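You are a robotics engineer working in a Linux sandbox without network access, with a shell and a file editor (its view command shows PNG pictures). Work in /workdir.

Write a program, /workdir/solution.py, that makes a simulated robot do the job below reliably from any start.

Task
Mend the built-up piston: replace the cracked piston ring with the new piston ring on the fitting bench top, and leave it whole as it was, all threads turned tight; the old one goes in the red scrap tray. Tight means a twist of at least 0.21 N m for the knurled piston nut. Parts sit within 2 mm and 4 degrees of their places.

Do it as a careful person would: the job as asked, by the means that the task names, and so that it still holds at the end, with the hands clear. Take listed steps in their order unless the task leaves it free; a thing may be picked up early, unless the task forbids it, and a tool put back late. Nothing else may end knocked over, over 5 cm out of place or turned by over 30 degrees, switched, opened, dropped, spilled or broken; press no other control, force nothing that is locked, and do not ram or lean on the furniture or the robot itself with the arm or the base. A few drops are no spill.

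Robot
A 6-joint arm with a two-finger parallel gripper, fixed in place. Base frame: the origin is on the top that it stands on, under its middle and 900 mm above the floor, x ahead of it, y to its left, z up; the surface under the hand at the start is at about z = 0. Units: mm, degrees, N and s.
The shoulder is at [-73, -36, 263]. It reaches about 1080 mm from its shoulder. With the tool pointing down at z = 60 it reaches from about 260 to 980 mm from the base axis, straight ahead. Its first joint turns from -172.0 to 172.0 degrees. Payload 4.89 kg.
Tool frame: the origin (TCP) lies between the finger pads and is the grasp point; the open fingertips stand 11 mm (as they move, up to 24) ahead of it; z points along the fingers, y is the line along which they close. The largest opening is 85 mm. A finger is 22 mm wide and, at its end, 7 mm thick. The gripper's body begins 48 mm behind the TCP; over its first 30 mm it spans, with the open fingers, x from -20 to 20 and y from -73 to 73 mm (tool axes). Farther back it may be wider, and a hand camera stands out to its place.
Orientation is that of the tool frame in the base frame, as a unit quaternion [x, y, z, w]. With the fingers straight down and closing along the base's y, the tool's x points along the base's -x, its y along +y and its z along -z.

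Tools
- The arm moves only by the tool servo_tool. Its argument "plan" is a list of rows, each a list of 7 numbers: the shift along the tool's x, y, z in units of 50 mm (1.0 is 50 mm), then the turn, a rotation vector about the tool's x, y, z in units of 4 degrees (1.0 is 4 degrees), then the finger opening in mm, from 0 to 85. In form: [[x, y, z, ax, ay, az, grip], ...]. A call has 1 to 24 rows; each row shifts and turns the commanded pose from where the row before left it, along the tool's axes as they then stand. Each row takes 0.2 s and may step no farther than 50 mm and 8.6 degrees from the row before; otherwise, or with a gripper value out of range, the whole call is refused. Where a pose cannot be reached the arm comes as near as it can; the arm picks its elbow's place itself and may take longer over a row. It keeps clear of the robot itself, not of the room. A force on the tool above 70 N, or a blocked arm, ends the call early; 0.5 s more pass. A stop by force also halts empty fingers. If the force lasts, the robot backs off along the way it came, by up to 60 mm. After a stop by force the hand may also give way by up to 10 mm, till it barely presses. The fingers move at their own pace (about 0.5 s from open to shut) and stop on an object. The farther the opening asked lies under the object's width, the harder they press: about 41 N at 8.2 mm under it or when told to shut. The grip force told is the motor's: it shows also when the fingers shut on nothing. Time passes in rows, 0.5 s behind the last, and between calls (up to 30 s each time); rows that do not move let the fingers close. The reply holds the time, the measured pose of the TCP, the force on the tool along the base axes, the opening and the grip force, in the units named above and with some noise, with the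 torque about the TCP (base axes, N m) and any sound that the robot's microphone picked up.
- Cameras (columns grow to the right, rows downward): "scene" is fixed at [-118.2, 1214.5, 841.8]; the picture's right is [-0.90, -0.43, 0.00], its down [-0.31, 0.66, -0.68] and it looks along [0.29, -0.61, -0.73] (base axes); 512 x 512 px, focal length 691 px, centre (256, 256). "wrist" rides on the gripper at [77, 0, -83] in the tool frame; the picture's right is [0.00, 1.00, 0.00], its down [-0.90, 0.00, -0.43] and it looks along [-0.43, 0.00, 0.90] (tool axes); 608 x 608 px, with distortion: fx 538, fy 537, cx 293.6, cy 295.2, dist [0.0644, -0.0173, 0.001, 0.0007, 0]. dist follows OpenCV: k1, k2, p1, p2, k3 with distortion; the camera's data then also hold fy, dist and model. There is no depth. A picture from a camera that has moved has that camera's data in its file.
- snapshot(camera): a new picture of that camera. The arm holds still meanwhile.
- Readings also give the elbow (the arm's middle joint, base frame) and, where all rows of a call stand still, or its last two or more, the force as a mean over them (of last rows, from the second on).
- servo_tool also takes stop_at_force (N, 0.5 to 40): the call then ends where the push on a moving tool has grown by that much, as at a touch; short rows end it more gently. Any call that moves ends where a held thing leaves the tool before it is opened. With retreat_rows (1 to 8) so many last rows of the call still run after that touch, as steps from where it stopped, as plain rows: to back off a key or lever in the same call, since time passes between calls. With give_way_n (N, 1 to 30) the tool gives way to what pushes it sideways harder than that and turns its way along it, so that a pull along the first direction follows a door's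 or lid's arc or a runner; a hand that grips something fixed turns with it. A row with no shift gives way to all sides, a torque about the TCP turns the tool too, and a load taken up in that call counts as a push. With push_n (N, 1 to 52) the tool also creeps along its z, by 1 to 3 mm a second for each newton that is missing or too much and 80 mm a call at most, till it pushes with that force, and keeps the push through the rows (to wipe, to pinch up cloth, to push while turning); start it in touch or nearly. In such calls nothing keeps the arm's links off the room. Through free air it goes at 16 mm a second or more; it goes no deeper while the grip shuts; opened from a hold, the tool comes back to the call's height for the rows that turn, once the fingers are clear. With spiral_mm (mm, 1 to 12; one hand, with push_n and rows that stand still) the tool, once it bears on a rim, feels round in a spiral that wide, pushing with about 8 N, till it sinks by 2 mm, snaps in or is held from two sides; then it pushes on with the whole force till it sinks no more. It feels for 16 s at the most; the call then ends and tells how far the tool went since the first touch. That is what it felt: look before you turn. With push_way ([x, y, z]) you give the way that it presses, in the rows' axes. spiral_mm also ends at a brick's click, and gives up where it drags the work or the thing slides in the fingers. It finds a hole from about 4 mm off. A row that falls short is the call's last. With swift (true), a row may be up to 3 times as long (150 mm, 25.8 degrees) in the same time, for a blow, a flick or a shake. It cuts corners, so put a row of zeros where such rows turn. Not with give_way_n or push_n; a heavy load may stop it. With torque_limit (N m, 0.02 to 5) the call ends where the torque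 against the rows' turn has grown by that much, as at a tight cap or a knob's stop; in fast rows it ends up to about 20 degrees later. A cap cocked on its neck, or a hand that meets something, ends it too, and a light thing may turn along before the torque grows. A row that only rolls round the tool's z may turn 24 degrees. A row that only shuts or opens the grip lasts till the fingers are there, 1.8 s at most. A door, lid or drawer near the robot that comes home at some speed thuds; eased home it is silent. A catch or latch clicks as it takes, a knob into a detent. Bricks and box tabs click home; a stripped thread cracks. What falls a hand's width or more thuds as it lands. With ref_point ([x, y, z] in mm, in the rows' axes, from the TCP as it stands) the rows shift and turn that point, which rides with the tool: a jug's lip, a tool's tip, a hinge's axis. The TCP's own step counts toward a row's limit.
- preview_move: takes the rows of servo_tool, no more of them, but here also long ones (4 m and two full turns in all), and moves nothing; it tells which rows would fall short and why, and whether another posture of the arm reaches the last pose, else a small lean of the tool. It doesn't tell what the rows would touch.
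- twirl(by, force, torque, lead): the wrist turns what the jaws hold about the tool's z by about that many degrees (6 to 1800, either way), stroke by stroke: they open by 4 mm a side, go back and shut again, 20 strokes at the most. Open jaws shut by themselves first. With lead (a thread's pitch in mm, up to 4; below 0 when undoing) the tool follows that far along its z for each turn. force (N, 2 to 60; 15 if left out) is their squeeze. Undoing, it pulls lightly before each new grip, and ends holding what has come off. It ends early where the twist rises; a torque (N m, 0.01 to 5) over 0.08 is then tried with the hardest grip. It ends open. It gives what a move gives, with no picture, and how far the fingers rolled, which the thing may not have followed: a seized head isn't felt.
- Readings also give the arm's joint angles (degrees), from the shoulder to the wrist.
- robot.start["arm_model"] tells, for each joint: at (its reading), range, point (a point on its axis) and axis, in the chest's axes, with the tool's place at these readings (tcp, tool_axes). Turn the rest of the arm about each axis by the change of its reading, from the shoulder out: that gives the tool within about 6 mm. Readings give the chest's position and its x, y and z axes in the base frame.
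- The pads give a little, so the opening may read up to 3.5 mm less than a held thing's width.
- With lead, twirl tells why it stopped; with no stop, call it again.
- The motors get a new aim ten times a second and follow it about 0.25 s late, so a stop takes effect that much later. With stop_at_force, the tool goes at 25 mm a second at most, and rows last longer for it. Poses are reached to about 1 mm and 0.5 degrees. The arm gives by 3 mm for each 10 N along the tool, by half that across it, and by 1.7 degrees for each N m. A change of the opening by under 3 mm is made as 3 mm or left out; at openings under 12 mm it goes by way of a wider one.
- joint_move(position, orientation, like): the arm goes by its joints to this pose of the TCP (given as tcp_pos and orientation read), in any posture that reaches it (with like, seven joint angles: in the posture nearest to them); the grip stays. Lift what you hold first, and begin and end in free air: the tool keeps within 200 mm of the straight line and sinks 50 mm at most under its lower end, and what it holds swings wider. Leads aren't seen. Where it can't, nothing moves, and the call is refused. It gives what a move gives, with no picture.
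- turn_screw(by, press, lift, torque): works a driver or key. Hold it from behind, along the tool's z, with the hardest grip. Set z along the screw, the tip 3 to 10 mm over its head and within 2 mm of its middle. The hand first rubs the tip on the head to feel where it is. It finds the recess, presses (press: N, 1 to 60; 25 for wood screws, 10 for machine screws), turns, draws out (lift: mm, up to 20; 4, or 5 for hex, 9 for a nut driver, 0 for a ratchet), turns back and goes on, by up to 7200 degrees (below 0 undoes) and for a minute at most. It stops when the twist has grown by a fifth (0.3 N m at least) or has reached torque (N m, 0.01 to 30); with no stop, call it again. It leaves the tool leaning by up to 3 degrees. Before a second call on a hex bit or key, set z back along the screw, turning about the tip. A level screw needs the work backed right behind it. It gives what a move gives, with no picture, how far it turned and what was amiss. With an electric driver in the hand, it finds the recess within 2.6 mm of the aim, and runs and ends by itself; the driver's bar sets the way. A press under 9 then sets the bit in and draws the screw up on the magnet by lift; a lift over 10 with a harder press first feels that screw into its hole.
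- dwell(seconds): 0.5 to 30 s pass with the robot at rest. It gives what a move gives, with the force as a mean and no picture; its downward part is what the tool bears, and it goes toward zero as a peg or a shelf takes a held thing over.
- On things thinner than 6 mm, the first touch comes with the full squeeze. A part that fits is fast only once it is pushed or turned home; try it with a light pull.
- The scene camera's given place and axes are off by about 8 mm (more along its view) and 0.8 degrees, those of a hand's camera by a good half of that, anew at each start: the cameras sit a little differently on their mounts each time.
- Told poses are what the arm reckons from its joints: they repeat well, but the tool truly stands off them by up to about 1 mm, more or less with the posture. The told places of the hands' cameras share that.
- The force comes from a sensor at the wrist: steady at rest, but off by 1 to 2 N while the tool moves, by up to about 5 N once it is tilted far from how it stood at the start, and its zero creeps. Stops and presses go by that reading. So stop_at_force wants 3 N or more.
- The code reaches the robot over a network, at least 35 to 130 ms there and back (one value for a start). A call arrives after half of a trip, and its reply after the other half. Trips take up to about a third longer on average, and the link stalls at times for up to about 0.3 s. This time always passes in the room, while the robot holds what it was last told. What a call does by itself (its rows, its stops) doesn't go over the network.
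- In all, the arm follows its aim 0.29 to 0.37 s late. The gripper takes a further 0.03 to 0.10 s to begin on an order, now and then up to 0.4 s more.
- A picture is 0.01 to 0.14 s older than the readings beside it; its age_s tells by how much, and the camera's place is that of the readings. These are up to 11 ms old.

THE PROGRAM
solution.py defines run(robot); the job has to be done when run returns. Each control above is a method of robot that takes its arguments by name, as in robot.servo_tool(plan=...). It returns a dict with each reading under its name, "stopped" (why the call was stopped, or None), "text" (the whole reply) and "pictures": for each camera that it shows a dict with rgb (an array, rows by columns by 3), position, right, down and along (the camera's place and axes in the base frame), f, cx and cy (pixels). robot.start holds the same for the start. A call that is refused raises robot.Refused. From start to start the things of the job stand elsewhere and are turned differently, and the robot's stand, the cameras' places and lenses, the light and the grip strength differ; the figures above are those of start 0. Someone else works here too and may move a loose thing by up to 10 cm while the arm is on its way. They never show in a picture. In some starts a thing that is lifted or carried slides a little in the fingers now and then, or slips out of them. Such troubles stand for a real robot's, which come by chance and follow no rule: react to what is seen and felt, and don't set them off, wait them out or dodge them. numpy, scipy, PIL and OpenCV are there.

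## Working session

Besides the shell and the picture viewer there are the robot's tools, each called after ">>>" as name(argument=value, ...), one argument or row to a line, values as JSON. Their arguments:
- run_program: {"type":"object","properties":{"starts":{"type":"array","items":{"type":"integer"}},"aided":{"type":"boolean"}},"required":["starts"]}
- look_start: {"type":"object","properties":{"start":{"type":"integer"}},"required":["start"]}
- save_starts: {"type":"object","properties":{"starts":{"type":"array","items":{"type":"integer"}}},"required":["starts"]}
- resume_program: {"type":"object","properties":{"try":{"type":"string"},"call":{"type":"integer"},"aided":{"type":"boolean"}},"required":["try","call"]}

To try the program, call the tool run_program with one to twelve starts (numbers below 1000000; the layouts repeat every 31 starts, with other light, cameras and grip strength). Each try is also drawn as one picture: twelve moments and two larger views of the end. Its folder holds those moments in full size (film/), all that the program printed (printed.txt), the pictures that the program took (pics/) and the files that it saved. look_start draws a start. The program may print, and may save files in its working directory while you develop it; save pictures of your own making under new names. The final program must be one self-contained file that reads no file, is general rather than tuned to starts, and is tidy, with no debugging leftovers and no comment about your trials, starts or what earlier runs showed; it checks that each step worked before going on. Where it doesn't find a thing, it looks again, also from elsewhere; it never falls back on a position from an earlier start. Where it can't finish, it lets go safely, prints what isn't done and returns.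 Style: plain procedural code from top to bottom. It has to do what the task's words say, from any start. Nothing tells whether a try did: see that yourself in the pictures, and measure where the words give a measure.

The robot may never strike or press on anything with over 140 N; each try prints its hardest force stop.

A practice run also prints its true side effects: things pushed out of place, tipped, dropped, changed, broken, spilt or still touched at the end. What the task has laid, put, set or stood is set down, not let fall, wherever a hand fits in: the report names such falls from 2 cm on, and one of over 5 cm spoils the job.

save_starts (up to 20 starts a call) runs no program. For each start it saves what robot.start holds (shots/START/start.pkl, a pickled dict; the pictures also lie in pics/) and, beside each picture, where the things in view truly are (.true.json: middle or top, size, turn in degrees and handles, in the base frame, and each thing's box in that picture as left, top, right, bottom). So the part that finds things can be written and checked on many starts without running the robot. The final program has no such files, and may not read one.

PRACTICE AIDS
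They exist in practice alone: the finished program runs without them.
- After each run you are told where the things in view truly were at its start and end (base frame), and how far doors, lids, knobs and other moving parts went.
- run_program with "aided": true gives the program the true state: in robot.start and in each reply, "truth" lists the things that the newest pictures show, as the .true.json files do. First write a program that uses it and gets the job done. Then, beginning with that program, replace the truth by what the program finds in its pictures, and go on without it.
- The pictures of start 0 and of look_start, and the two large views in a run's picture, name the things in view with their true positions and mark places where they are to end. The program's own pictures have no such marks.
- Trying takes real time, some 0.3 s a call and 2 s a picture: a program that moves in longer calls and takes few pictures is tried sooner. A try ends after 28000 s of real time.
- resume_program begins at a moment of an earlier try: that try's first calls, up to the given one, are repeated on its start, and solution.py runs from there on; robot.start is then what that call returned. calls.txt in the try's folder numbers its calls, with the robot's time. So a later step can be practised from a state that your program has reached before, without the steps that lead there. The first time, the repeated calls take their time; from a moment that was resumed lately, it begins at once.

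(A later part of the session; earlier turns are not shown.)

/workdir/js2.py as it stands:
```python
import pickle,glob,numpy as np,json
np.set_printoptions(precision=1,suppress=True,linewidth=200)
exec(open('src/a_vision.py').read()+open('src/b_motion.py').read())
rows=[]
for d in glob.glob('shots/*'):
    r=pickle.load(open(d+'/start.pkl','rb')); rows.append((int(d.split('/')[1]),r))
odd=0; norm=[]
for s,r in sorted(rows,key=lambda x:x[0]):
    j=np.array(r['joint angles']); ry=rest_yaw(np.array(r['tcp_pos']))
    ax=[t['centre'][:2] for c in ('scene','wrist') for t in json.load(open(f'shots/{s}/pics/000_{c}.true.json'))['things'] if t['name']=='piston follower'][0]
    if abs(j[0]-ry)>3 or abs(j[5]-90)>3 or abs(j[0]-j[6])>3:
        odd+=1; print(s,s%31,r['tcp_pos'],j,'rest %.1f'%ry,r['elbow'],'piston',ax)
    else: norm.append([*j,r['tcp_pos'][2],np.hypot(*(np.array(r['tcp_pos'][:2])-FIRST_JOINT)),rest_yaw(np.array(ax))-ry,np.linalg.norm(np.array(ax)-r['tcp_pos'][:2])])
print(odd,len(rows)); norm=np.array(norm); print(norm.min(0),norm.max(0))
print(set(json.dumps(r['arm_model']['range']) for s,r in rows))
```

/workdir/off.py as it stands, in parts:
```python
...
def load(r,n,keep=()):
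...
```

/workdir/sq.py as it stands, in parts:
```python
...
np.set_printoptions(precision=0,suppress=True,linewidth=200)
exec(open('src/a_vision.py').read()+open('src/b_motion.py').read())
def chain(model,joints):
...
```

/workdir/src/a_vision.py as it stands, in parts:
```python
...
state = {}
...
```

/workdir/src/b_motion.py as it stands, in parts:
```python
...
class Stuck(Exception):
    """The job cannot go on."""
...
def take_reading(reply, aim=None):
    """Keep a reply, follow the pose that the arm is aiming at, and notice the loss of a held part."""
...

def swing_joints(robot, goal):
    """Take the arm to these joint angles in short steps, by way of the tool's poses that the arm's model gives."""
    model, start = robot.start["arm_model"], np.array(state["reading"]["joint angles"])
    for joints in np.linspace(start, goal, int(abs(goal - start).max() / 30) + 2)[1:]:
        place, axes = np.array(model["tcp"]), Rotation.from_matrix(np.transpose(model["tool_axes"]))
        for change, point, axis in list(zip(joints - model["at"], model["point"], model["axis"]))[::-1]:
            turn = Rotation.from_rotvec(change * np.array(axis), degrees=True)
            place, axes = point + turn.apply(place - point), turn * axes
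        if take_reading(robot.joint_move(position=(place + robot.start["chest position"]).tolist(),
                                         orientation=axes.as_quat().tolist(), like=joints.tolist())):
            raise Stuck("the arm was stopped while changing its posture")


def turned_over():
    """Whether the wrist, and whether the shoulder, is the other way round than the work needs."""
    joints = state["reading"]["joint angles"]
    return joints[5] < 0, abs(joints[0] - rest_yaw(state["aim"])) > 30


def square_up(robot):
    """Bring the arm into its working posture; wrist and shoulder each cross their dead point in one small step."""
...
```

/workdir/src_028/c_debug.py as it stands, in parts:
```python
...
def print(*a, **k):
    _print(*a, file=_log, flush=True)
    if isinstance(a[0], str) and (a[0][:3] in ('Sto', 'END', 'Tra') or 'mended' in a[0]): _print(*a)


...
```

View /workdir/runs/045_start4046/film.png

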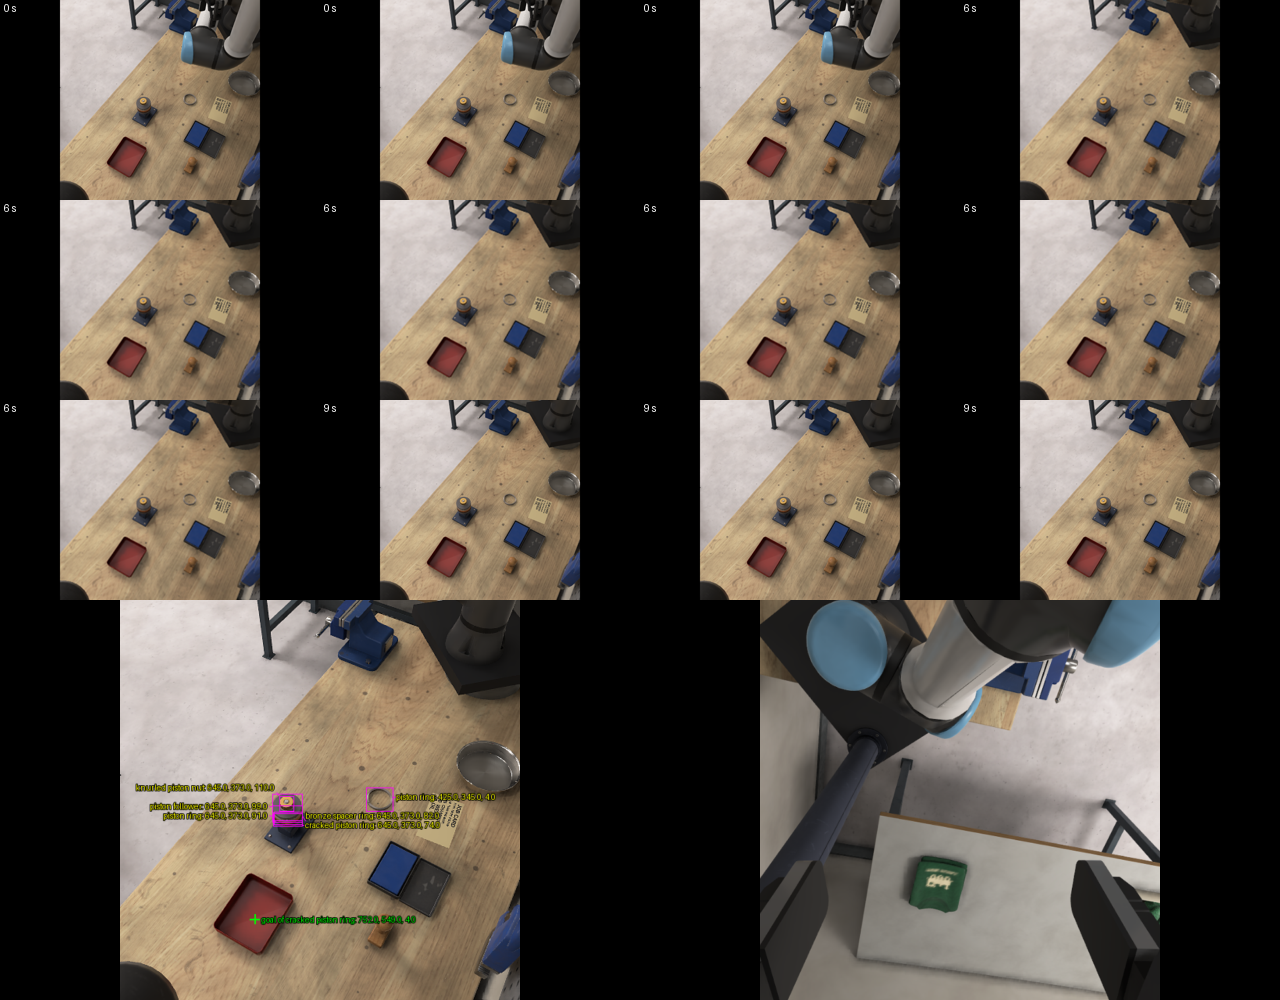

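```bash
cd /workdir && python3 - <<'EOF'
import re
s=open('src/b_motion.py').read()
a=s.index('def swing_joints'); b=s.index('def turned_over')
new='''def swing_joints(robot, goal):
    """Take the arm to these joint angles, along the tool's path that the arm's model gives for an even swing."""
    model = robot.start["arm_model"]
    path = np.linspace(state["reading"]["joint angles"], goal, 25)
    places, axes = np.array(model["tcp"]), Rotation.from_matrix(np.transpose(model["tool_axes"]))
    for changes, point, axis in list(zip((path - model["at"]).T, model["point"], model["axis"]))[::-1]:
        turns = Rotation.from_rotvec(np.outer(changes, axis), degrees=True)
        places, axes = point + turns.apply(places - point), turns * axes
    shifts, turns = axes[:-1].inv().apply(np.diff(places, axis=0)), (axes[:-1].inv() * axes[1:]).as_rotvec(degrees=True)
    if take_reading(robot.servo_tool(plan=np.column_stack([shifts / 50, turns / 4, np.full(24, 85)]).tolist())):
        raise Stuck("the arm was stopped while changing its posture")


'''
s=s[:a]+new+s[b:]
open('/tmp/b_try.py','w').write(s)
EOF
cat src/a_vision.py /tmp/b_try.py > solution.py && cat >> solution.py <<'EOF'


def swing_joints(robot, goal):
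    model = robot.start["arm_model"]
    for count in range(3, 26):
        path = np.linspace(state["reading"]["joint angles"], goal, count)
        places, axes = np.array(model["tcp"]), Rotation.from_matrix(np.transpose(model["tool_axes"]))
        for changes, point, axis in list(zip((path - model["at"]).T, model["point"], model["axis"]))[::-1]:
            turns = Rotation.from_rotvec(np.outer(changes, axis), degrees=True)
            places, axes = point + turns.apply(places - point), turns * axes
        shifts, turns = axes[:-1].inv().apply(np.diff(places, axis=0)), (axes[:-1].inv() * axes[1:]).as_rotvec(degrees=True)
        if np.linalg.norm(shifts, axis=1).max() < 45 and np.linalg.norm(turns, axis=1).max() < 8: break
    stop = take_reading(robot.servo_tool(plan=np.column_stack([shifts / 50, turns / 4, np.full(count - 1, 85)]).tolist()))
    print('  ', count, np.round(goal).astype(int).tolist(), np.round(state['reading']['joint angles']).astype(int).tolist(), stop or '')


def run(robot):
    state.clear()
    state.update(mount=np.zeros(6), grey=(0.01, 0.005), held=None, opening=85.0)
    take_reading(robot.start)
    J = lambda: np.round(state['reading']['joint angles']).astype(int).tolist()
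    print('start', J(), turned_over())
    try:
        square_up(robot)
        print('squared', J(), state['reading']['t'])
    except (Stuck, robot.Refused) as e:
        print('TROUBLE', e, J())
EOF
python3 -m py_compile solution.py
```

```text
(no output)
```

>>> run_program(
  starts=[3049,3055,4046,4050],
  aided=true,
)

```text
start 3049: the program ran to its end; ended at 13 s after 3 calls; force stops 0; side effects: none; picture: runs/046_start3049/film.png
truly, at the start (base frame, mm): piston ring middle [525.0, 80.0, 4.0], turned -117.0 degrees; bronze spacer ring middle [574.0, 302.0, 82.0], turned 45.0 degrees; piston ring middle [574.0, 302.0, 91.0], turned 45.0 degrees; piston follower middle [574.0, 302.0, 99.0], turned 45.0 degrees; knurled piston nut middle [574.0, 302.0, 110.0], turned 45.0 degrees; cracked piston ring middle [574.0, 302.0, 74.0], turned 45.0 degrees; scrap tray top [758.0, 454.0, 4.0], turned 52.0 degrees
truly, at the end (base frame, mm): piston ring middle [525.0, 80.0, 4.0], turned -117.0 degrees; bronze spacer ring middle [574.0, 302.0, 82.0], turned 45.0 degrees; piston ring middle [574.0, 302.0, 91.0], turned 45.0 degrees; piston follower middle [574.0, 302.0, 99.0], turned 45.0 degrees; knurled piston nut middle [574.0, 302.0, 110.0], turned 45.0 degrees; cracked piston ring middle [574.0, 302.0, 74.0], turned 45.0 degrees; scrap tray top [758.0, 454.0, 4.0], turned 52.0 degrees
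start [4, 27, 0, 61, 268, -90, -175] (True, np.False_)
   25 [4, 27, 0, 61, 178, -13, -88] [5, 27, 0, 61, 179, -13, -87] 
   5 [4, 27, 0, 61, 178, 13, -88] [4, 28, 0, 61, 179, 12, -87] 
   25 [4, 27, 0, 61, 88, 90, 0] [4, 27, 0, 62, 88, 90, 0] 
squared [4, 27, 0, 62, 88, 90, 0] 13.4

start 3055: the program ran to its end; ended at 9 s after 3 calls; force stops 0; side effects: none; picture: runs/046_start3055/film.png
truly, at the start (base frame, mm): piston ring middle [490.0, 411.0, 4.0], turned -111.0 degrees; bronze spacer ring middle [646.0, 372.0, 82.0], turned 45.0 degrees; piston ring middle [646.0, 372.0, 91.0], turned 45.0 degrees; piston follower middle [646.0, 372.0, 99.0], turned 45.0 degrees; knurled piston nut middle [646.0, 372.0, 110.0], turned 45.0 degrees; cracked piston ring middle [646.0, 372.0, 74.0], turned 45.0 degrees; scrap tray top [801.0, 569.0, 4.0], turned 24.0 degrees
truly, at the end (base frame, mm): piston ring middle [490.0, 411.0, 4.0], turned -111.0 degrees; bronze spacer ring middle [646.0, 372.0, 82.0], turned 45.0 degrees; piston ring middle [646.0, 372.0, 91.0], turned 45.0 degrees; piston follower middle [646.0, 372.0, 99.0], turned 45.0 degrees; knurled piston nut middle [646.0, 372.0, 110.0], turned 45.0 degrees; cracked piston ring middle [646.0, 372.0, 74.0], turned 45.0 degrees; scrap tray top [801.0, 569.0, 4.0], turned 24.0 degrees
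start [-142, -90, 0, 94, 3, 90, -143] (False, np.True_)
   19 [-142, -35, 0, 40, 5, 90, 0] [-143, -35, 0, 40, 5, 90, 0] 
   6 [-142, -20, 0, 40, 20, 90, 0] [-143, -20, 0, 40, 20, 90, 0] 
   13 [-52, -15, 0, 45, 30, 90, 0] [-52, -15, 0, 45, 30, 90, 0] 
squared [-52, -15, 0, 45, 30, 90, 0] 9.1

start 4046: the program ran to its end; ended at 9 s after 3 calls; force stops 0; side effects: none; picture: runs/046_start4046/film.png
truly, at the start (base frame, mm): piston ring middle [425.0, 345.0, 4.0], turned -78.0 degrees; bronze spacer ring middle [645.0, 373.0, 82.0], turned 45.0 degrees; piston ring middle [645.0, 373.0, 91.0], turned 45.0 degrees; piston follower middle [645.0, 373.0, 99.0], turned 45.0 degrees; knurled piston nut middle [645.0, 373.0, 110.0], turned 45.0 degrees; cracked piston ring middle [645.0, 373.0, 74.0], turned 45.0 degrees; scrap tray top [752.0, 549.0, 4.0], turned 47.0 degrees; job card middle [305.0, 430.0, 0.0], turned 51.0 degrees
truly, at the end (base frame, mm): piston ring middle [425.0, 345.0, 4.0], turned -78.0 degrees; bronze spacer ring middle [645.0, 373.0, 82.0], turned 45.0 degrees; piston ring middle [645.0, 373.0, 91.0], turned 45.0 degrees; piston follower middle [645.0, 373.0, 99.0], turned 45.0 degrees; knurled piston nut middle [645.0, 373.0, 110.0], turned 45.0 degrees; cracked piston ring middle [645.0, 373.0, 74.0], turned 45.0 degrees; scrap tray top [752.0, 549.0, 4.0], turned 47.0 degrees
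start [-122, -90, 0, 78, -12, 90, -122] (False, np.True_)
   17 [-122, -35, 0, 40, 5, 90, 0] [-122, -35, 0, 40, 5, 90, 0] 
   6 [-122, -20, 0, 40, 20, 90, 0] [-89, -16, 0, 44, 28, 91, 33] stopped in row 5: the arm was blocked; the commanded pose is now the measured one
   13 [-32, -15, 0, 45, 30, 90, 0] [-31, -15, 0, 46, 32, 91, 1] 
squared [-31, -15, 0, 46, 32, 91, 1] 9.2

start 4050: the program ran to its end; ended at 10 s after 3 calls; force stops 0; side effects: none; picture: runs/046_start4050/film.png
truly, at the start (base frame, mm): piston ring middle [396.0, 117.0, 4.0], turned 122.0 degrees; bronze spacer ring middle [576.0, 301.0, 82.0], turned 45.0 degrees; piston ring middle [576.0, 301.0, 91.0], turned 45.0 degrees; piston follower middle [576.0, 301.0, 99.0], turned 45.0 degrees; knurled piston nut middle [576.0, 301.0, 110.0], turned 45.0 degrees; cracked piston ring middle [576.0, 301.0, 74.0], turned 45.0 degrees; scrap tray top [784.0, 425.0, 4.0], turned 71.0 degrees
truly, at the end (base frame, mm): piston ring middle [396.0, 117.0, 4.0], turned 122.0 degrees; bronze spacer ring middle [576.0, 301.0, 82.0], turned 45.0 degrees; piston ring middle [576.0, 301.0, 91.0], turned 45.0 degrees; piston follower middle [576.0, 301.0, 99.0], turned 45.0 degrees; knurled piston nut middle [576.0, 301.0, 110.0], turned 45.0 degrees; cracked piston ring middle [576.0, 301.0, 74.0], turned 45.0 degrees; scrap tray top [784.0, 425.0, 4.0], turned 71.0 degrees
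start [-154, -90, 0, 94, 3, 90, -155] (False, np.True_)
   21 [-154, -35, 0, 40, 5, 90, 0] [-155, -35, 0, 40, 5, 90, 0] 
   6 [-154, -20, 0, 40, 20, 90, 0] [-155, -22, 0, 40, 18, 90, 0] 
   13 [-64, -15, 0, 45, 30, 90, 0] [-64, -15, 0, 45, 30, 90, 0] 
squared [-64, -15, 0, 45, 30, 90, 0] 9.7
```

View /workdir/runs/046_start4046/film.png

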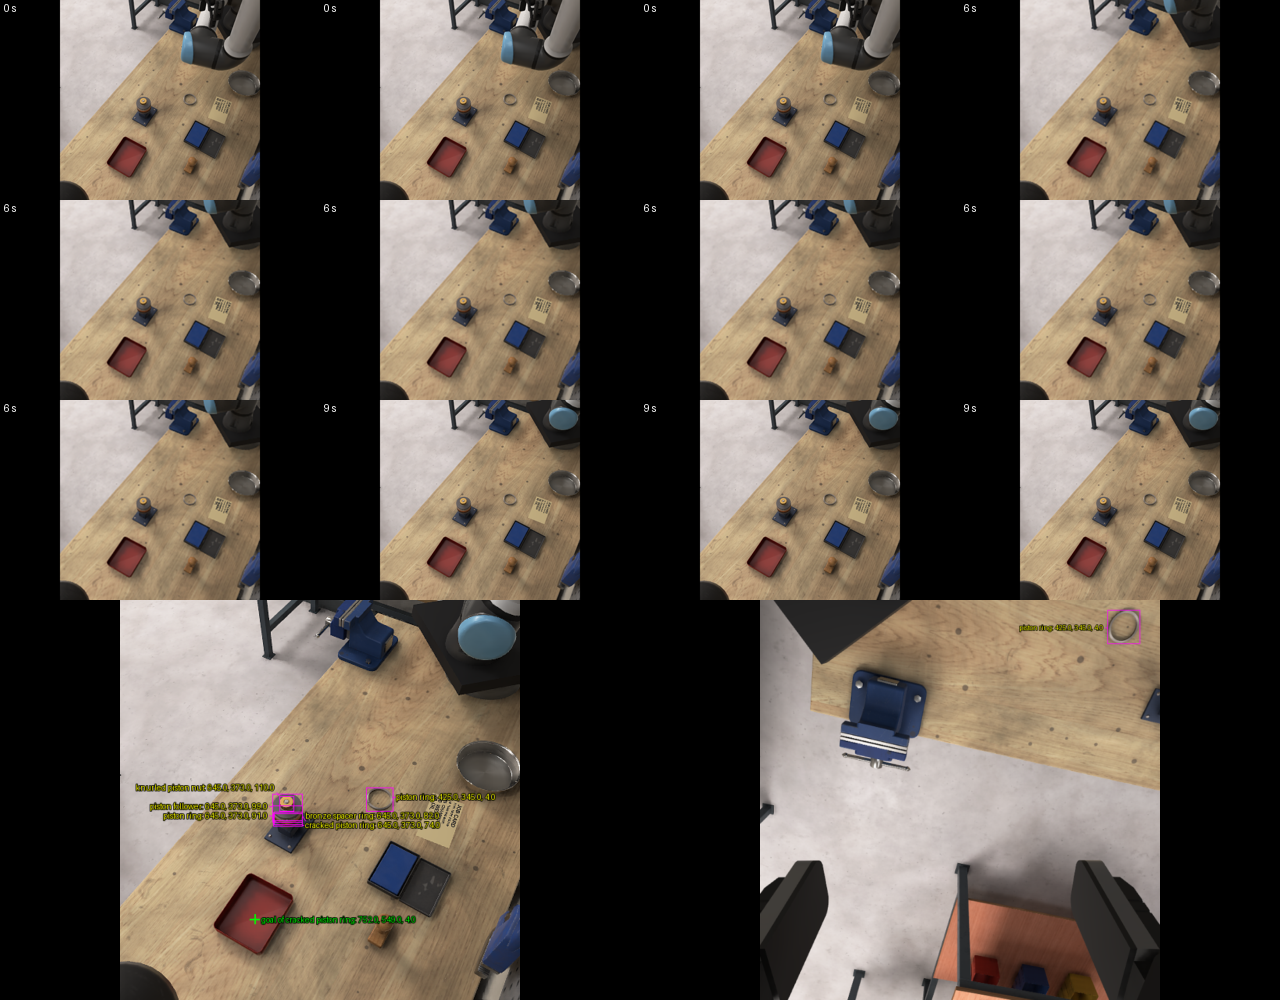

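```bash
cd /workdir && cat runs/046_start4046/calls.txt; ls runs/046_start4046 runs/046_start4046/*/; cat runs/046_start3055/calls.txt runs/046_start4050/calls.txt; python3 js2.py
```

```text
1 3.9 s servo_tool
2 6.1 s servo_tool
3 9.2 s servo_tool
runs/046_start4046:
calls.txt
film
film.png
pics
printed.txt
solution.py

runs/046_start4046/film/:
00_0s.png
01_0s.png
02_0s.png
03_6s.png
04_6s.png
05_6s.png
06_6s.png
07_6s.png
08_6s.png
09_9s.png
10_9s.png
11_9s.png

runs/046_start4046/pics/:
000_scene.json
000_scene.png
000_wrist.json
000_wrist.png
1 4.3 s servo_tool
2 6.0 s servo_tool
3 9.1 s servo_tool
1 4.8 s servo_tool
2 6.5 s servo_tool
3 9.7 s servo_tool
3027 20 [345.4, 178.3, 409.8] [-124.6  -90.3    0.    92.9    2.3   90.  -124.7] rest 8.7 [307.0, 345.9, 261.2] piston [576.0, 301.0]
3049 11 [533.4, 172.4, 409.1] [   4.5   27.4    0.    61.1  268.4  -90.1 -175.3] rest 4.7 [252.1, 24.1, 641.1] piston [574.0, 302.0]
3055 17 [381.6, 78.1, 409.3] [-142.5  -90.4    0.    93.7    3.3   90.  -142.6] rest -10.0 [400.9, 253.1, 260.0] piston [646.0, 372.0]
3111 11 [380.9, 82.0, 409.0] [-141.8  -90.4    0.    93.7    3.3   90.  -141.8] rest -9.3 [398.0, 257.9, 260.1] piston [576.0, 301.0]
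4015 16 [504.1, 246.8, 383.1] [-135.6  -89.1    0.    64.2  -24.9   90.  -135.7] rest 13.9 [369.0, 292.1, 270.0] piston [646.0, 372.0]
4036 6 [388.6, 24.6, 409.6] [-151.8  -90.4    0.    93.8    3.6   90.1 -151.8] rest -19.5 [437.9, 195.1, 260.1] piston [576.0, 301.0]
4045 15 [387.1, 51.4, 408.8] [-147.1  -90.5    0.    93.7    3.3   89.9 -147.2] rest -14.8 [420.9, 225.0, 259.1] piston [540.0, 266.0]
4046 16 [386.6, 275.3, 400.8] [-121.8  -90.5    0.    78.5  -11.9   89.9 -121.8] rest 22.0 [287.8, 359.1, 259.8] piston [645.0, 373.0]
4050 20 [389.7, 8.5, 409.4] [-154.5  -90.4    0.    93.9    3.4   90.  -154.6] rest -22.3 [447.1, 176.2, 259.9] piston [576.0, 301.0]
4072 11 [383.6, 67.7, 408.6] [-144.2  -90.5    0.    93.8    3.3   90.  -144.4] rest -11.9 [408.9, 242.8, 260.2] piston [576.0, 301.0]
4076 15 [354.2, 160.9, 408.9] [-127.7  -90.5    0.    93.1    2.6   90.  -127.7] rest 5.3 [326.1, 331.9, 259.0] piston [540.0, 266.0]
4107 15 [340.2, 187.9, 409.3] [-122.9  -90.5    0.    92.6    2.2   90.3 -122.9] rest 10.6 [296.9, 353.2, 260.1] piston [540.0, 266.0]
4109 17 [381.8, 77.9, 409.4] [-142.5  -90.4    0.    93.7    3.2   90.  -142.5] rest -10.1 [401.1, 253.0, 260.1] piston [646.0, 372.0]
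13 260
[-113.   -27.5    0.    61.6   77.8   89.6 -112.9  278.2  322.8  -41.8   20.4] [116.2  31.    0.  128.9 112.8  90.3 116.2 489.2 722.7  58.4 557. ]
{'[[-170.0, 170.0], [-95.0, 112.0], [0.0, 0.0], [2.0, 164.0], [-66.0, 273.0], [-170.0, 170.0], [-175.0, 175.0]]'}
```

```bash
cd /workdir && cat src/a_vision.py /tmp/b_try.py > solution.py && cat >> solution.py <<'EOF'


def swing_joints(robot, goal, rows=24):
    model = robot.start["arm_model"]
    path = np.linspace(state["reading"]["joint angles"], goal, rows + 1)
    places, axes = np.array(model["tcp"]), Rotation.from_matrix(np.transpose(model["tool_axes"]))
    for changes, point, axis in list(zip((path - model["at"]).T, model["point"], model["axis"]))[::-1]:
        turns = Rotation.from_rotvec(np.outer(changes, axis), degrees=True)
        places, axes = point + turns.apply(places - point), turns * axes
    shifts, turns = axes[:-1].inv().apply(np.diff(places, axis=0)), (axes[:-1].inv() * axes[1:]).as_rotvec(degrees=True)
    t = state['reading']['t']
    stop = take_reading(robot.servo_tool(plan=np.column_stack([shifts / 50, turns / 4, np.full(rows, 85)]).tolist()))
    err = np.array(state['reading']['joint angles']) - goal
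    return ('B' if stop else '') + '%.0f' % abs(err).max() + ('' if state['reading']['t'] - t < rows * 0.2 + 0.9 else 's')


def run(robot):
    state.clear()
    state.update(mount=np.zeros(6), grey=(0.01, 0.005), held=None, opening=85.0)
    take_reading(robot.start)
    base = robot.start['joint angles'][0]
    P = lambda b, lift: [b, lift, 0, 40, lift + 40, 90, 0]
    swing_joints(robot, P(base, -35))
    for a, b, rows in ((-29.3, -22.4, 2), (-31, -20.8, 3), (-35, -20, 5), (-35, -20, 12)):
        out = []
        for k in range(6):
            try:
                o = [swing_joints(robot, P(base + 3 * k, a), 6), swing_joints(robot, P(base + 3 * k, b), rows)]
                o += [swing_joints(robot, P(base + 3 * k, -53.4 - a), 6), swing_joints(robot, P(base + 3 * k, -53.4 - b), rows)]
            except robot.Refused as e:
                o = ['R', swing_joints(robot, P(base, -35))]
            out.append(' '.join(o))
        print(a, b, rows, out)
EOF
python3 -m py_compile solution.py
```

```text
(no output)
```

>>> run_program(
  starts=[4046,4076],
  aided=true,
)

```text
start 4046: the program ran to its end; ended at 100 s after 87 calls; force stops 0; side effects: none; picture: runs/047_start4046/film.png
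truly, at the start (base frame, mm): piston ring middle [425.0, 345.0, 4.0], turned -78.0 degrees; bronze spacer ring middle [645.0, 373.0, 82.0], turned 45.0 degrees; piston ring middle [645.0, 373.0, 91.0], turned 45.0 degrees; piston follower middle [645.0, 373.0, 99.0], turned 45.0 degrees; knurled piston nut middle [645.0, 373.0, 110.0], turned 45.0 degrees; cracked piston ring middle [645.0, 373.0, 74.0], turned 45.0 degrees; scrap tray top [752.0, 549.0, 4.0], turned 47.0 degrees; job card middle [305.0, 430.0, 0.0], turned 51.0 degrees
truly, at the end (base frame, mm): piston ring middle [425.0, 345.0, 4.0], turned -78.0 degrees; bronze spacer ring middle [645.0, 373.0, 82.0], turned 45.0 degrees; piston ring middle [645.0, 373.0, 91.0], turned 45.0 degrees; piston follower middle [645.0, 373.0, 99.0], turned 45.0 degrees; knurled piston nut middle [645.0, 373.0, 110.0], turned 45.0 degrees; cracked piston ring middle [645.0, 373.0, 74.0], turned 45.0 degrees; scrap tray top [752.0, 549.0, 4.0], turned 47.0 degrees
-29.3 -22.4 2 ['3 B48s 3 51', '29 1 2 B31s', '24 0 0 B30s', '21 1 1 B45s', '7 B31s 25 1', '1 B48s 4 49']
-31 -20.8 3 ['47 1 1 B31s', '26 0 1 B51s', 'R 51', 'R 51', 'R 51', 'R 51']
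-35 -20 5 ['R 51', 'R 51', 'R 51', 'R 51', 'R 51', 'R 51']
-35 -20 12 ['51 51 51 51', '51 51 51 51', '54 54 54 54', '57 57 57 57', '60 60 60 60', '63 63 63 63']

start 4076: the program ran to its end; ended at 184 s after 97 calls; force stops 0; side effects: none; picture: runs/047_start4076/film.png
truly, at the start (base frame, mm): piston ring middle [373.0, 303.0, 4.0], turned 116.0 degrees; bronze spacer ring middle [540.0, 266.0, 82.0], turned 45.0 degrees; piston ring middle [540.0, 266.0, 91.0], turned 45.0 degrees; piston follower middle [540.0, 266.0, 99.0], turned 45.0 degrees; knurled piston nut middle [540.0, 266.0, 110.0], turned 45.0 degrees; cracked piston ring middle [540.0, 266.0, 74.0], turned 45.0 degrees; scrap tray top [702.0, 304.0, 4.0], turned 66.0 degrees
truly, at the end (base frame, mm): piston ring middle [373.0, 303.0, 4.0], turned 116.0 degrees; bronze spacer ring middle [540.0, 266.0, 82.0], turned 45.0 degrees; piston ring middle [540.0, 266.0, 91.0], turned 45.0 degrees; piston follower middle [540.0, 266.0, 99.0], turned 45.0 degrees; knurled piston nut middle [540.0, 266.0, 110.0], turned 45.0 degrees; cracked piston ring middle [540.0, 266.0, 74.0], turned 45.0 degrees; scrap tray top [702.0, 304.0, 4.0], turned 66.0 degrees
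-29.3 -22.4 2 ['1 0 4 1', '0 1s 0 2', '1 0 1 1', '1 0s 1 0s', '3 1 2 1', '2 1 0 0']
-31 -20.8 3 ['0 0s 1 1', '0 0s 0 1s', '0 0s 1 0', '0 1 0 1', '2 0 2 1s', '1 0 1 1']
-35 -20 5 ['0 0 0 0', '1 0 1 1', '0 2 0 0', '0 0 0 1', '1 2 0 0', '0 0 1 1']
-35 -20 12 ['1 0 0 0', '0 1 0 0', '1 0 0 1', '0 1 1 1', '0 1 0 1', '0 1 0 0']
```

```bash
cd /workdir && cat src/a_vision.py /tmp/b_try.py > solution.py && cat >> solution.py <<'EOF'


def rows_for(robot, goal, rows):
    model = robot.start["arm_model"]
    path = np.linspace(state["reading"]["joint angles"], goal, rows + 1)
    places, axes = np.array(model["tcp"]), Rotation.from_matrix(np.transpose(model["tool_axes"]))
    for changes, point, axis in list(zip((path - model["at"]).T, model["point"], model["axis"]))[::-1]:
        turns = Rotation.from_rotvec(np.outer(changes, axis), degrees=True)
        places, axes = point + turns.apply(places - point), turns * axes
    shifts, turns = axes[:-1].inv().apply(np.diff(places, axis=0)), (axes[:-1].inv() * axes[1:]).as_rotvec(degrees=True)
    return np.column_stack([shifts / 50, turns / 4, np.full(rows, 85)]).tolist(), places[-1] + robot.start['chest position']


def run(robot):
    state.clear()
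    state.update(mount=np.zeros(6), grey=(0.01, 0.005), held=None, opening=85.0)
    take_reading(robot.start)
    base = robot.start['joint angles'][0]
    P = lambda b, lift: [b, lift, 0, 40, lift + 40, 90, 0]
    take_reading(robot.servo_tool(plan=rows_for(robot, P(base, -35), 24)[0]))
    plan, place = rows_for(robot, P(base, -20), 10)
    print(robot.preview_move(plan=plan)['text'][:900])
    for row in plan:
        r = robot.servo_tool(plan=[row]); take_reading(r)
        print(r['t'], r['tcp_pos'], r['joint angles'], r['contact_force'], r['stopped'] or '')
    print(place)
EOF
python3 -m py_compile solution.py
```

```text
(no output)
```

>>> run_program(
  starts=[4046,4076],
  aided=true,
)

```text
start 4046: the program ran to its end; ended at 17 s after 12 calls; force stops 0; side effects: none; picture: runs/048_start4046/film.png
truly, at the start (base frame, mm): piston ring middle [425.0, 345.0, 4.0], turned -78.0 degrees; bronze spacer ring middle [645.0, 373.0, 82.0], turned 45.0 degrees; piston ring middle [645.0, 373.0, 91.0], turned 45.0 degrees; piston follower middle [645.0, 373.0, 99.0], turned 45.0 degrees; knurled piston nut middle [645.0, 373.0, 110.0], turned 45.0 degrees; cracked piston ring middle [645.0, 373.0, 74.0], turned 45.0 degrees; scrap tray top [752.0, 549.0, 4.0], turned 47.0 degrees; job card middle [305.0, 430.0, 0.0], turned 51.0 degrees
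truly, at the end (base frame, mm): piston ring middle [425.0, 345.0, 4.0], turned -78.0 degrees; bronze spacer ring middle [645.0, 373.0, 82.0], turned 45.0 degrees; piston ring middle [645.0, 373.0, 91.0], turned 45.0 degrees; piston follower middle [645.0, 373.0, 99.0], turned 45.0 degrees; knurled piston nut middle [645.0, 373.0, 110.0], turned 45.0 degrees; cracked piston ring middle [645.0, 373.0, 74.0], turned 45.0 degrees; scrap tray top [752.0, 549.0, 4.0], turned 47.0 degrees
would fall short: row 5 (row 5: the arm can't take that pose from this posture; short by 11.0 mm and 0.0 degrees; another posture of the arm reaches the last pose)
7.3 [220.0, 7.0, 765.0] [-121.3, -33.4, 0.0, 40.1, 6.6, 90.2, 0.4] [-0.1, 0.2, 0.2] 
8.2 [209.7, -9.6, 769.2] [-121.0, -32.0, 0.0, 40.4, 8.3, 90.2, 0.7] [0.0, -0.2, -0.2] 
9.1 [199.6, -26.9, 773.7] [-121.4, -30.4, 0.0, 40.1, 9.6, 90.2, 0.3] [-0.1, -0.1, 0.0] 
10.0 [190.2, -43.7, 777.0] [-122.6, -29.2, 0.0, 40.0, 10.8, 90.2, -0.9] [0.1, -0.2, 0.2] 
10.9 [184.2, -62.9, 780.2] [-133.4, -28.8, 0.0, 38.4, 9.6, 90.1, -11.7] [-0.1, -0.1, -0.3] 
11.8 [173.8, -79.4, 782.1] [-141.0, -28.3, 0.0, 37.6, 9.3, 90.2, -19.3] [0.2, 0.1, -0.3] 
12.9 [163.4, -97.1, 784.5] [-153.2, -28.2, 0.0, 35.9, 7.8, 90.1, -31.4] [0.2, 0.2, -0.3] 
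13.8 [153.2, -113.8, 786.4] [-165.6, -28.1, 0.0, 33.6, 5.7, 90.1, -44.0] [0.2, 0.1, 0.1] 
15.7 [147.6, -121.3, 786.2] [-169.5, -28.3, 0.0, 33.6, 5.7, 89.7, -47.8] [-0.2, -0.2, -0.3] 
16.6 [147.6, -121.2, 786.2] [-169.3, -28.3, 0.0, 33.6, 5.7, 89.7, -47.6] [0.0, -0.1, -0.3] 
[ 125.4237513  -144.85857173  788.79653252]

start 4076: the program ran to its end; ended at 14 s after 12 calls; force stops 0; side effects: none; picture: runs/048_start4076/film.png
truly, at the start (base frame, mm): piston ring middle [373.0, 303.0, 4.0], turned 116.0 degrees; bronze spacer ring middle [540.0, 266.0, 82.0], turned 45.0 degrees; piston ring middle [540.0, 266.0, 91.0], turned 45.0 degrees; piston follower middle [540.0, 266.0, 99.0], turned 45.0 degrees; knurled piston nut middle [540.0, 266.0, 110.0], turned 45.0 degrees; cracked piston ring middle [540.0, 266.0, 74.0], turned 45.0 degrees; scrap tray top [702.0, 304.0, 4.0], turned 66.0 degrees
truly, at the end (base frame, mm): piston ring middle [373.0, 303.0, 4.0], turned 116.0 degrees; bronze spacer ring middle [540.0, 266.0, 82.0], turned 45.0 degrees; piston ring middle [540.0, 266.0, 91.0], turned 45.0 degrees; piston follower middle [540.0, 266.0, 99.0], turned 45.0 degrees; knurled piston nut middle [540.0, 266.0, 110.0], turned 45.0 degrees; cracked piston ring middle [540.0, 266.0, 74.0], turned 45.0 degrees; scrap tray top [702.0, 304.0, 4.0], turned 66.0 degrees
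would fall short: row 9, 10 (row 9: joint 1 at its end (1 is at the shoulder); short by 17.0 mm and 0.0 degrees; another posture of the arm reaches the last pose)
6.4 [221.5, -10.9, 764.7] [-127.5, -33.5, 0.0, 40.0, 6.6, 89.9, 0.2] [0.1, -0.4, 0.2] 
7.3 [210.0, -26.0, 769.2] [-127.7, -32.1, 0.0, 40.1, 8.1, 89.9, 0.1] [0.4, -0.2, -0.4] 
8.2 [197.4, -41.9, 773.4] [-127.5, -30.6, 0.0, 40.2, 9.7, 89.9, 0.2] [0.3, -0.1, -0.1] 
9.1 [185.9, -57.3, 777.6] [-127.8, -29.0, 0.0, 39.9, 10.9, 89.9, -0.1] [0.1, -0.2, -0.2] 
9.9 [173.4, -73.2, 781.0] [-127.9, -27.5, 0.0, 39.9, 12.4, 89.9, -0.2] [0.0, -0.2, 0.0] 
10.8 [161.9, -88.4, 783.4] [-128.2, -26.2, 0.0, 40.0, 13.9, 89.8, -0.5] [0.1, -0.1, -0.2] 
11.7 [149.8, -103.7, 785.2] [-130.8, -25.3, 0.0, 40.0, 15.1, 89.6, -3.0] [0.2, -0.2, -0.6] 
12.6 [137.6, -119.6, 787.3] [-128.7, -23.5, 0.0, 40.1, 17.1, 89.7, -0.9] [0.1, 0.0, 0.0] 
13.5 [125.2, -134.6, 788.4] [-129.2, -22.1, 0.0, 40.1, 18.5, 89.6, -1.4] [0.1, -0.1, 0.4] 
14.3 [112.1, -150.9, 788.8] [-129.0, -20.6, 0.0, 40.3, 20.1, 89.6, -1.2] [0.2, 0.2, 0.2] 
[ 111.9623111  -152.01521413  788.85406898]
```

```bash
cd /workdir && cat src/a_vision.py /tmp/b_try.py > solution.py && cat >> solution.py <<'EOF'


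def swing_joints(robot, goal, rows=24, **options):
    model = robot.start["arm_model"]
    path = np.linspace(state["reading"]["joint angles"], goal, rows + 1)
    places, axes = np.array(model["tcp"]), Rotation.from_matrix(np.transpose(model["tool_axes"]))
    for changes, point, axis in list(zip((path - model["at"]).T, model["point"], model["axis"]))[::-1]:
        turns = Rotation.from_rotvec(np.outer(changes, axis), degrees=True)
        places, axes = point + turns.apply(places - point), turns * axes
    shifts, turns = axes[:-1].inv().apply(np.diff(places, axis=0)), (axes[:-1].inv() * axes[1:]).as_rotvec(degrees=True)
    t = state['reading']['t']
    stop = take_reading(robot.servo_tool(plan=np.column_stack([shifts / 50, turns / 4, np.full(rows, 85)]).tolist(), **options))
    err = np.array(state['reading']['joint angles']) - goal
    return ('B' if stop else '') + '%.0f' % abs(err).max() + ('' if state['reading']['t'] - t < rows * 0.2 + 0.9 else 's')


def run(robot):
    state.clear()
    state.update(mount=np.zeros(6), grey=(0.01, 0.005), held=None, opening=85.0)
    take_reading(robot.start)
    base = -122
    P = lambda b, lift: [b, lift, 0, 40, lift + 40, 90, 0]
    swing_joints(robot, P(base, -35))
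    def cross(by, rows, **o):
        return swing_joints(robot, np.array(state['reading']['joint angles']) + [0, by, 0, 0, by, 0, 0], rows, **o)
    for a, by, rows, o in ((-35, 11, 1, dict(swift=True)), (-29.5, 11, 1, dict(swift=True)), (-29.4, 7.2, 2, {})):
        out = []
        for k in range(5):
            try:
                r = [swing_joints(robot, P(base + 3 * k, a), 8), cross(by, rows, **o)]
                r += [swing_joints(robot, P(base + 3 * k, -53.4 - a), 8), cross(-by, rows, **o)]
            except robot.Refused as e:
                r = ['R', swing_joints(robot, P(base, -35))]
            out.append(' '.join(r))
        print(a, by, rows, out)
EOF
python3 -m py_compile solution.py
```

```text
(no output)
```

>>> run_program(
  starts=[4046,4050,4107],
  aided=true,
)

```text
start 4046: the program ran to its end; ended at 106 s after 61 calls; force stops 0; side effects: none; picture: runs/049_start4046/film.png
truly, at the start (base frame, mm): piston ring middle [425.0, 345.0, 4.0], turned -78.0 degrees; bronze spacer ring middle [645.0, 373.0, 82.0], turned 45.0 degrees; piston ring middle [645.0, 373.0, 91.0], turned 45.0 degrees; piston follower middle [645.0, 373.0, 99.0], turned 45.0 degrees; knurled piston nut middle [645.0, 373.0, 110.0], turned 45.0 degrees; cracked piston ring middle [645.0, 373.0, 74.0], turned 45.0 degrees; scrap tray top [752.0, 549.0, 4.0], turned 47.0 degrees; job card middle [305.0, 430.0, 0.0], turned 51.0 degrees
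truly, at the end (base frame, mm): piston ring middle [425.0, 345.0, 4.0], turned -78.0 degrees; bronze spacer ring middle [645.0, 373.0, 82.0], turned 45.0 degrees; piston ring middle [645.0, 373.0, 91.0], turned 45.0 degrees; piston follower middle [645.0, 373.0, 99.0], turned 45.0 degrees; knurled piston nut middle [645.0, 373.0, 110.0], turned 45.0 degrees; cracked piston ring middle [645.0, 373.0, 74.0], turned 45.0 degrees; scrap tray top [752.0, 549.0, 4.0], turned 47.0 degrees
-35 11 1 ['0 29s B29s 16s', '0 1s B29s 3', '79 0 1 3s', 'B56s 2 B28s 15s', '0s 0s B44s 5']
-29.5 11 1 ['33 0 2 B28s', '15 0 2 B48s', 'B54 B11s B54 B11s', 'B56 B11s B56 B11s', 'B60 B11s B60 B11s']
-29.4 7.2 2 ['B50 B7s B50 B7s', 'B50 B7s B50 B7', 'B54 B7s B54 B7s', 'B56 B7s B56 B7s', 'B60 B7s B60 B7s']

start 4050: the program ran to its end; ended at 119 s after 61 calls; force stops 0; side effects: none; picture: runs/049_start4050/film.png
truly, at the start (base frame, mm): piston ring middle [396.0, 117.0, 4.0], turned 122.0 degrees; bronze spacer ring middle [576.0, 301.0, 82.0], turned 45.0 degrees; piston ring middle [576.0, 301.0, 91.0], turned 45.0 degrees; piston follower middle [576.0, 301.0, 99.0], turned 45.0 degrees; knurled piston nut middle [576.0, 301.0, 110.0], turned 45.0 degrees; cracked piston ring middle [576.0, 301.0, 74.0], turned 45.0 degrees; scrap tray top [784.0, 425.0, 4.0], turned 71.0 degrees
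truly, at the end (base frame, mm): piston ring middle [396.0, 117.0, 4.0], turned 122.0 degrees; bronze spacer ring middle [576.0, 301.0, 82.0], turned 45.0 degrees; piston ring middle [576.0, 301.0, 91.0], turned 45.0 degrees; piston follower middle [576.0, 301.0, 99.0], turned 45.0 degrees; knurled piston nut middle [576.0, 301.0, 110.0], turned 45.0 degrees; cracked piston ring middle [576.0, 301.0, 74.0], turned 45.0 degrees; scrap tray top [784.0, 425.0, 4.0], turned 71.0 degrees
-35 11 1 ['0s 2s 0 2', '1 0s 0 0s', '0 1s 0 1', '1 3s 0 0s', '0 1 0 1s']
-29.5 11 1 ['1 0s 1s 1s', '1 0s 2 1s', '3 0s 2 0s', '1s 0 3 0s', '1 0 0 1']
-29.4 7.2 2 ['0 0 2 1s', '1 0 2 0s', '1 0 3 0', '0s 0 2 1s', '1 0 1 0']

start 4107: the program ran to its end; ended at 119 s after 61 calls; force stops 0; side effects: none; picture: runs/049_start4107/film.png
truly, at the start (base frame, mm): piston ring middle [373.0, 303.0, 4.0], turned 116.0 degrees; bronze spacer ring middle [540.0, 266.0, 82.0], turned 45.0 degrees; piston ring middle [540.0, 266.0, 91.0], turned 45.0 degrees; piston follower middle [540.0, 266.0, 99.0], turned 45.0 degrees; knurled piston nut middle [540.0, 266.0, 110.0], turned 45.0 degrees; cracked piston ring middle [540.0, 266.0, 74.0], turned 45.0 degrees; ear defenders middle [102.0, 450.0, 418.0], turned -135.0 degrees; ear defenders middle [102.0, 450.0, 645.0], turned -135.0 degrees; flat screwdriver middle [-104.0, 261.0, 404.0], turned 97.0 degrees
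truly, at the end (base frame, mm): piston ring middle [373.0, 303.0, 4.0], turned 116.0 degrees; bronze spacer ring middle [540.0, 266.0, 82.0], turned 45.0 degrees; piston ring middle [540.0, 266.0, 91.0], turned 45.0 degrees; piston follower middle [540.0, 266.0, 99.0], turned 45.0 degrees; knurled piston nut middle [540.0, 266.0, 110.0], turned 45.0 degrees; cracked piston ring middle [540.0, 266.0, 74.0], turned 45.0 degrees
-35 11 1 ['0 0 0 2', '1 1s 1 1', '0 1s 0 1s', '0 2s 1 0s', '0 0s 0s 0s']
-29.5 11 1 ['0s 0s 1 0s', '1 0 2 0s', '0 0 4 1s', '1s 0 1 0', '0 1 0 0']
-29.4 7.2 2 ['2 1s 1 1', '2 0 2 0s', '0 0 1 0', '0 0 4 0', '2 0 0 1']
```

```bash
cd /workdir && python3 - <<'EOF'
import pickle,numpy as np
np.set_printoptions(precision=2,suppress=True,linewidth=200)
for s in (4046,4015,4107,4050,4076,3055,3027):
    st=pickle.load(open(f'shots/{s}/start.pkl','rb'))
    p=st['pictures']['scene']; w=st['pictures']['wrist']
    print(s,s%31,np.array(p['position']),np.array(p['along']),st['chest position'], np.array(w['position'])-st['tcp_pos'])
EOF
python3 - <<'EOF'
import cv2,numpy as np
a=[cv2.imread(f'/workdir/runs/{r}/film.png')[600:] for r in ('049_start4046','049_start4107','048_start4046','048_start4076')]
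cv2.imwrite('/workdir/v/a.png',np.vstack([np.hstack([x[:,120:520],x[:,760:1160]]) for x in a[:2]]))
cv2.imwrite('/workdir/v/b.png',np.vstack([np.hstack([x[:,120:520],x[:,760:1160]]) for x in a[2:]]))
cv2.imwrite('/workdir/v/a.png',np.hstack([cv2.imread('/workdir/v/a.png'),cv2.imread('/workdir/v/b.png')]))
EOF
```

```text
4046 16 [695.  863.1 874.7] [-0.13 -0.54 -0.83] [-1.7, 1.2, 263.1] [-77.4   0.9  84.1]
4015 16 [1248.   338.5  657.9] [-0.8   0.12 -0.59] [0.0, 0.1, 263.0] [-75.7   0.   83.8]
4107 15 [1375.5 -430.   376.4] [-0.76  0.63 -0.17] [0.0, 0.0, 263.1] [-76.4  -0.9  84.4]
4050 20 [1046.5  511.   882.7] [-0.53 -0.28 -0.8 ] [-0.0, -0.1, 263.1] [-77.6  -0.2  83.4]
4076 15 [990.9 184.  804.7] [-0.62  0.11 -0.78] [0.1, 0.2, 263.1] [-76.3   0.4  83.8]
3055 17 [ 779.6 -105.7  875.5] [-0.3   0.54 -0.79] [-0.1, -0.2, 263.1] [-77.5   0.3  83.9]
3027 20 [1190.7 -185.2  664.4] [-0.67  0.54 -0.52] [-0.0, 0.2, 263.1] [-77.7  -0.1  83.3]
```

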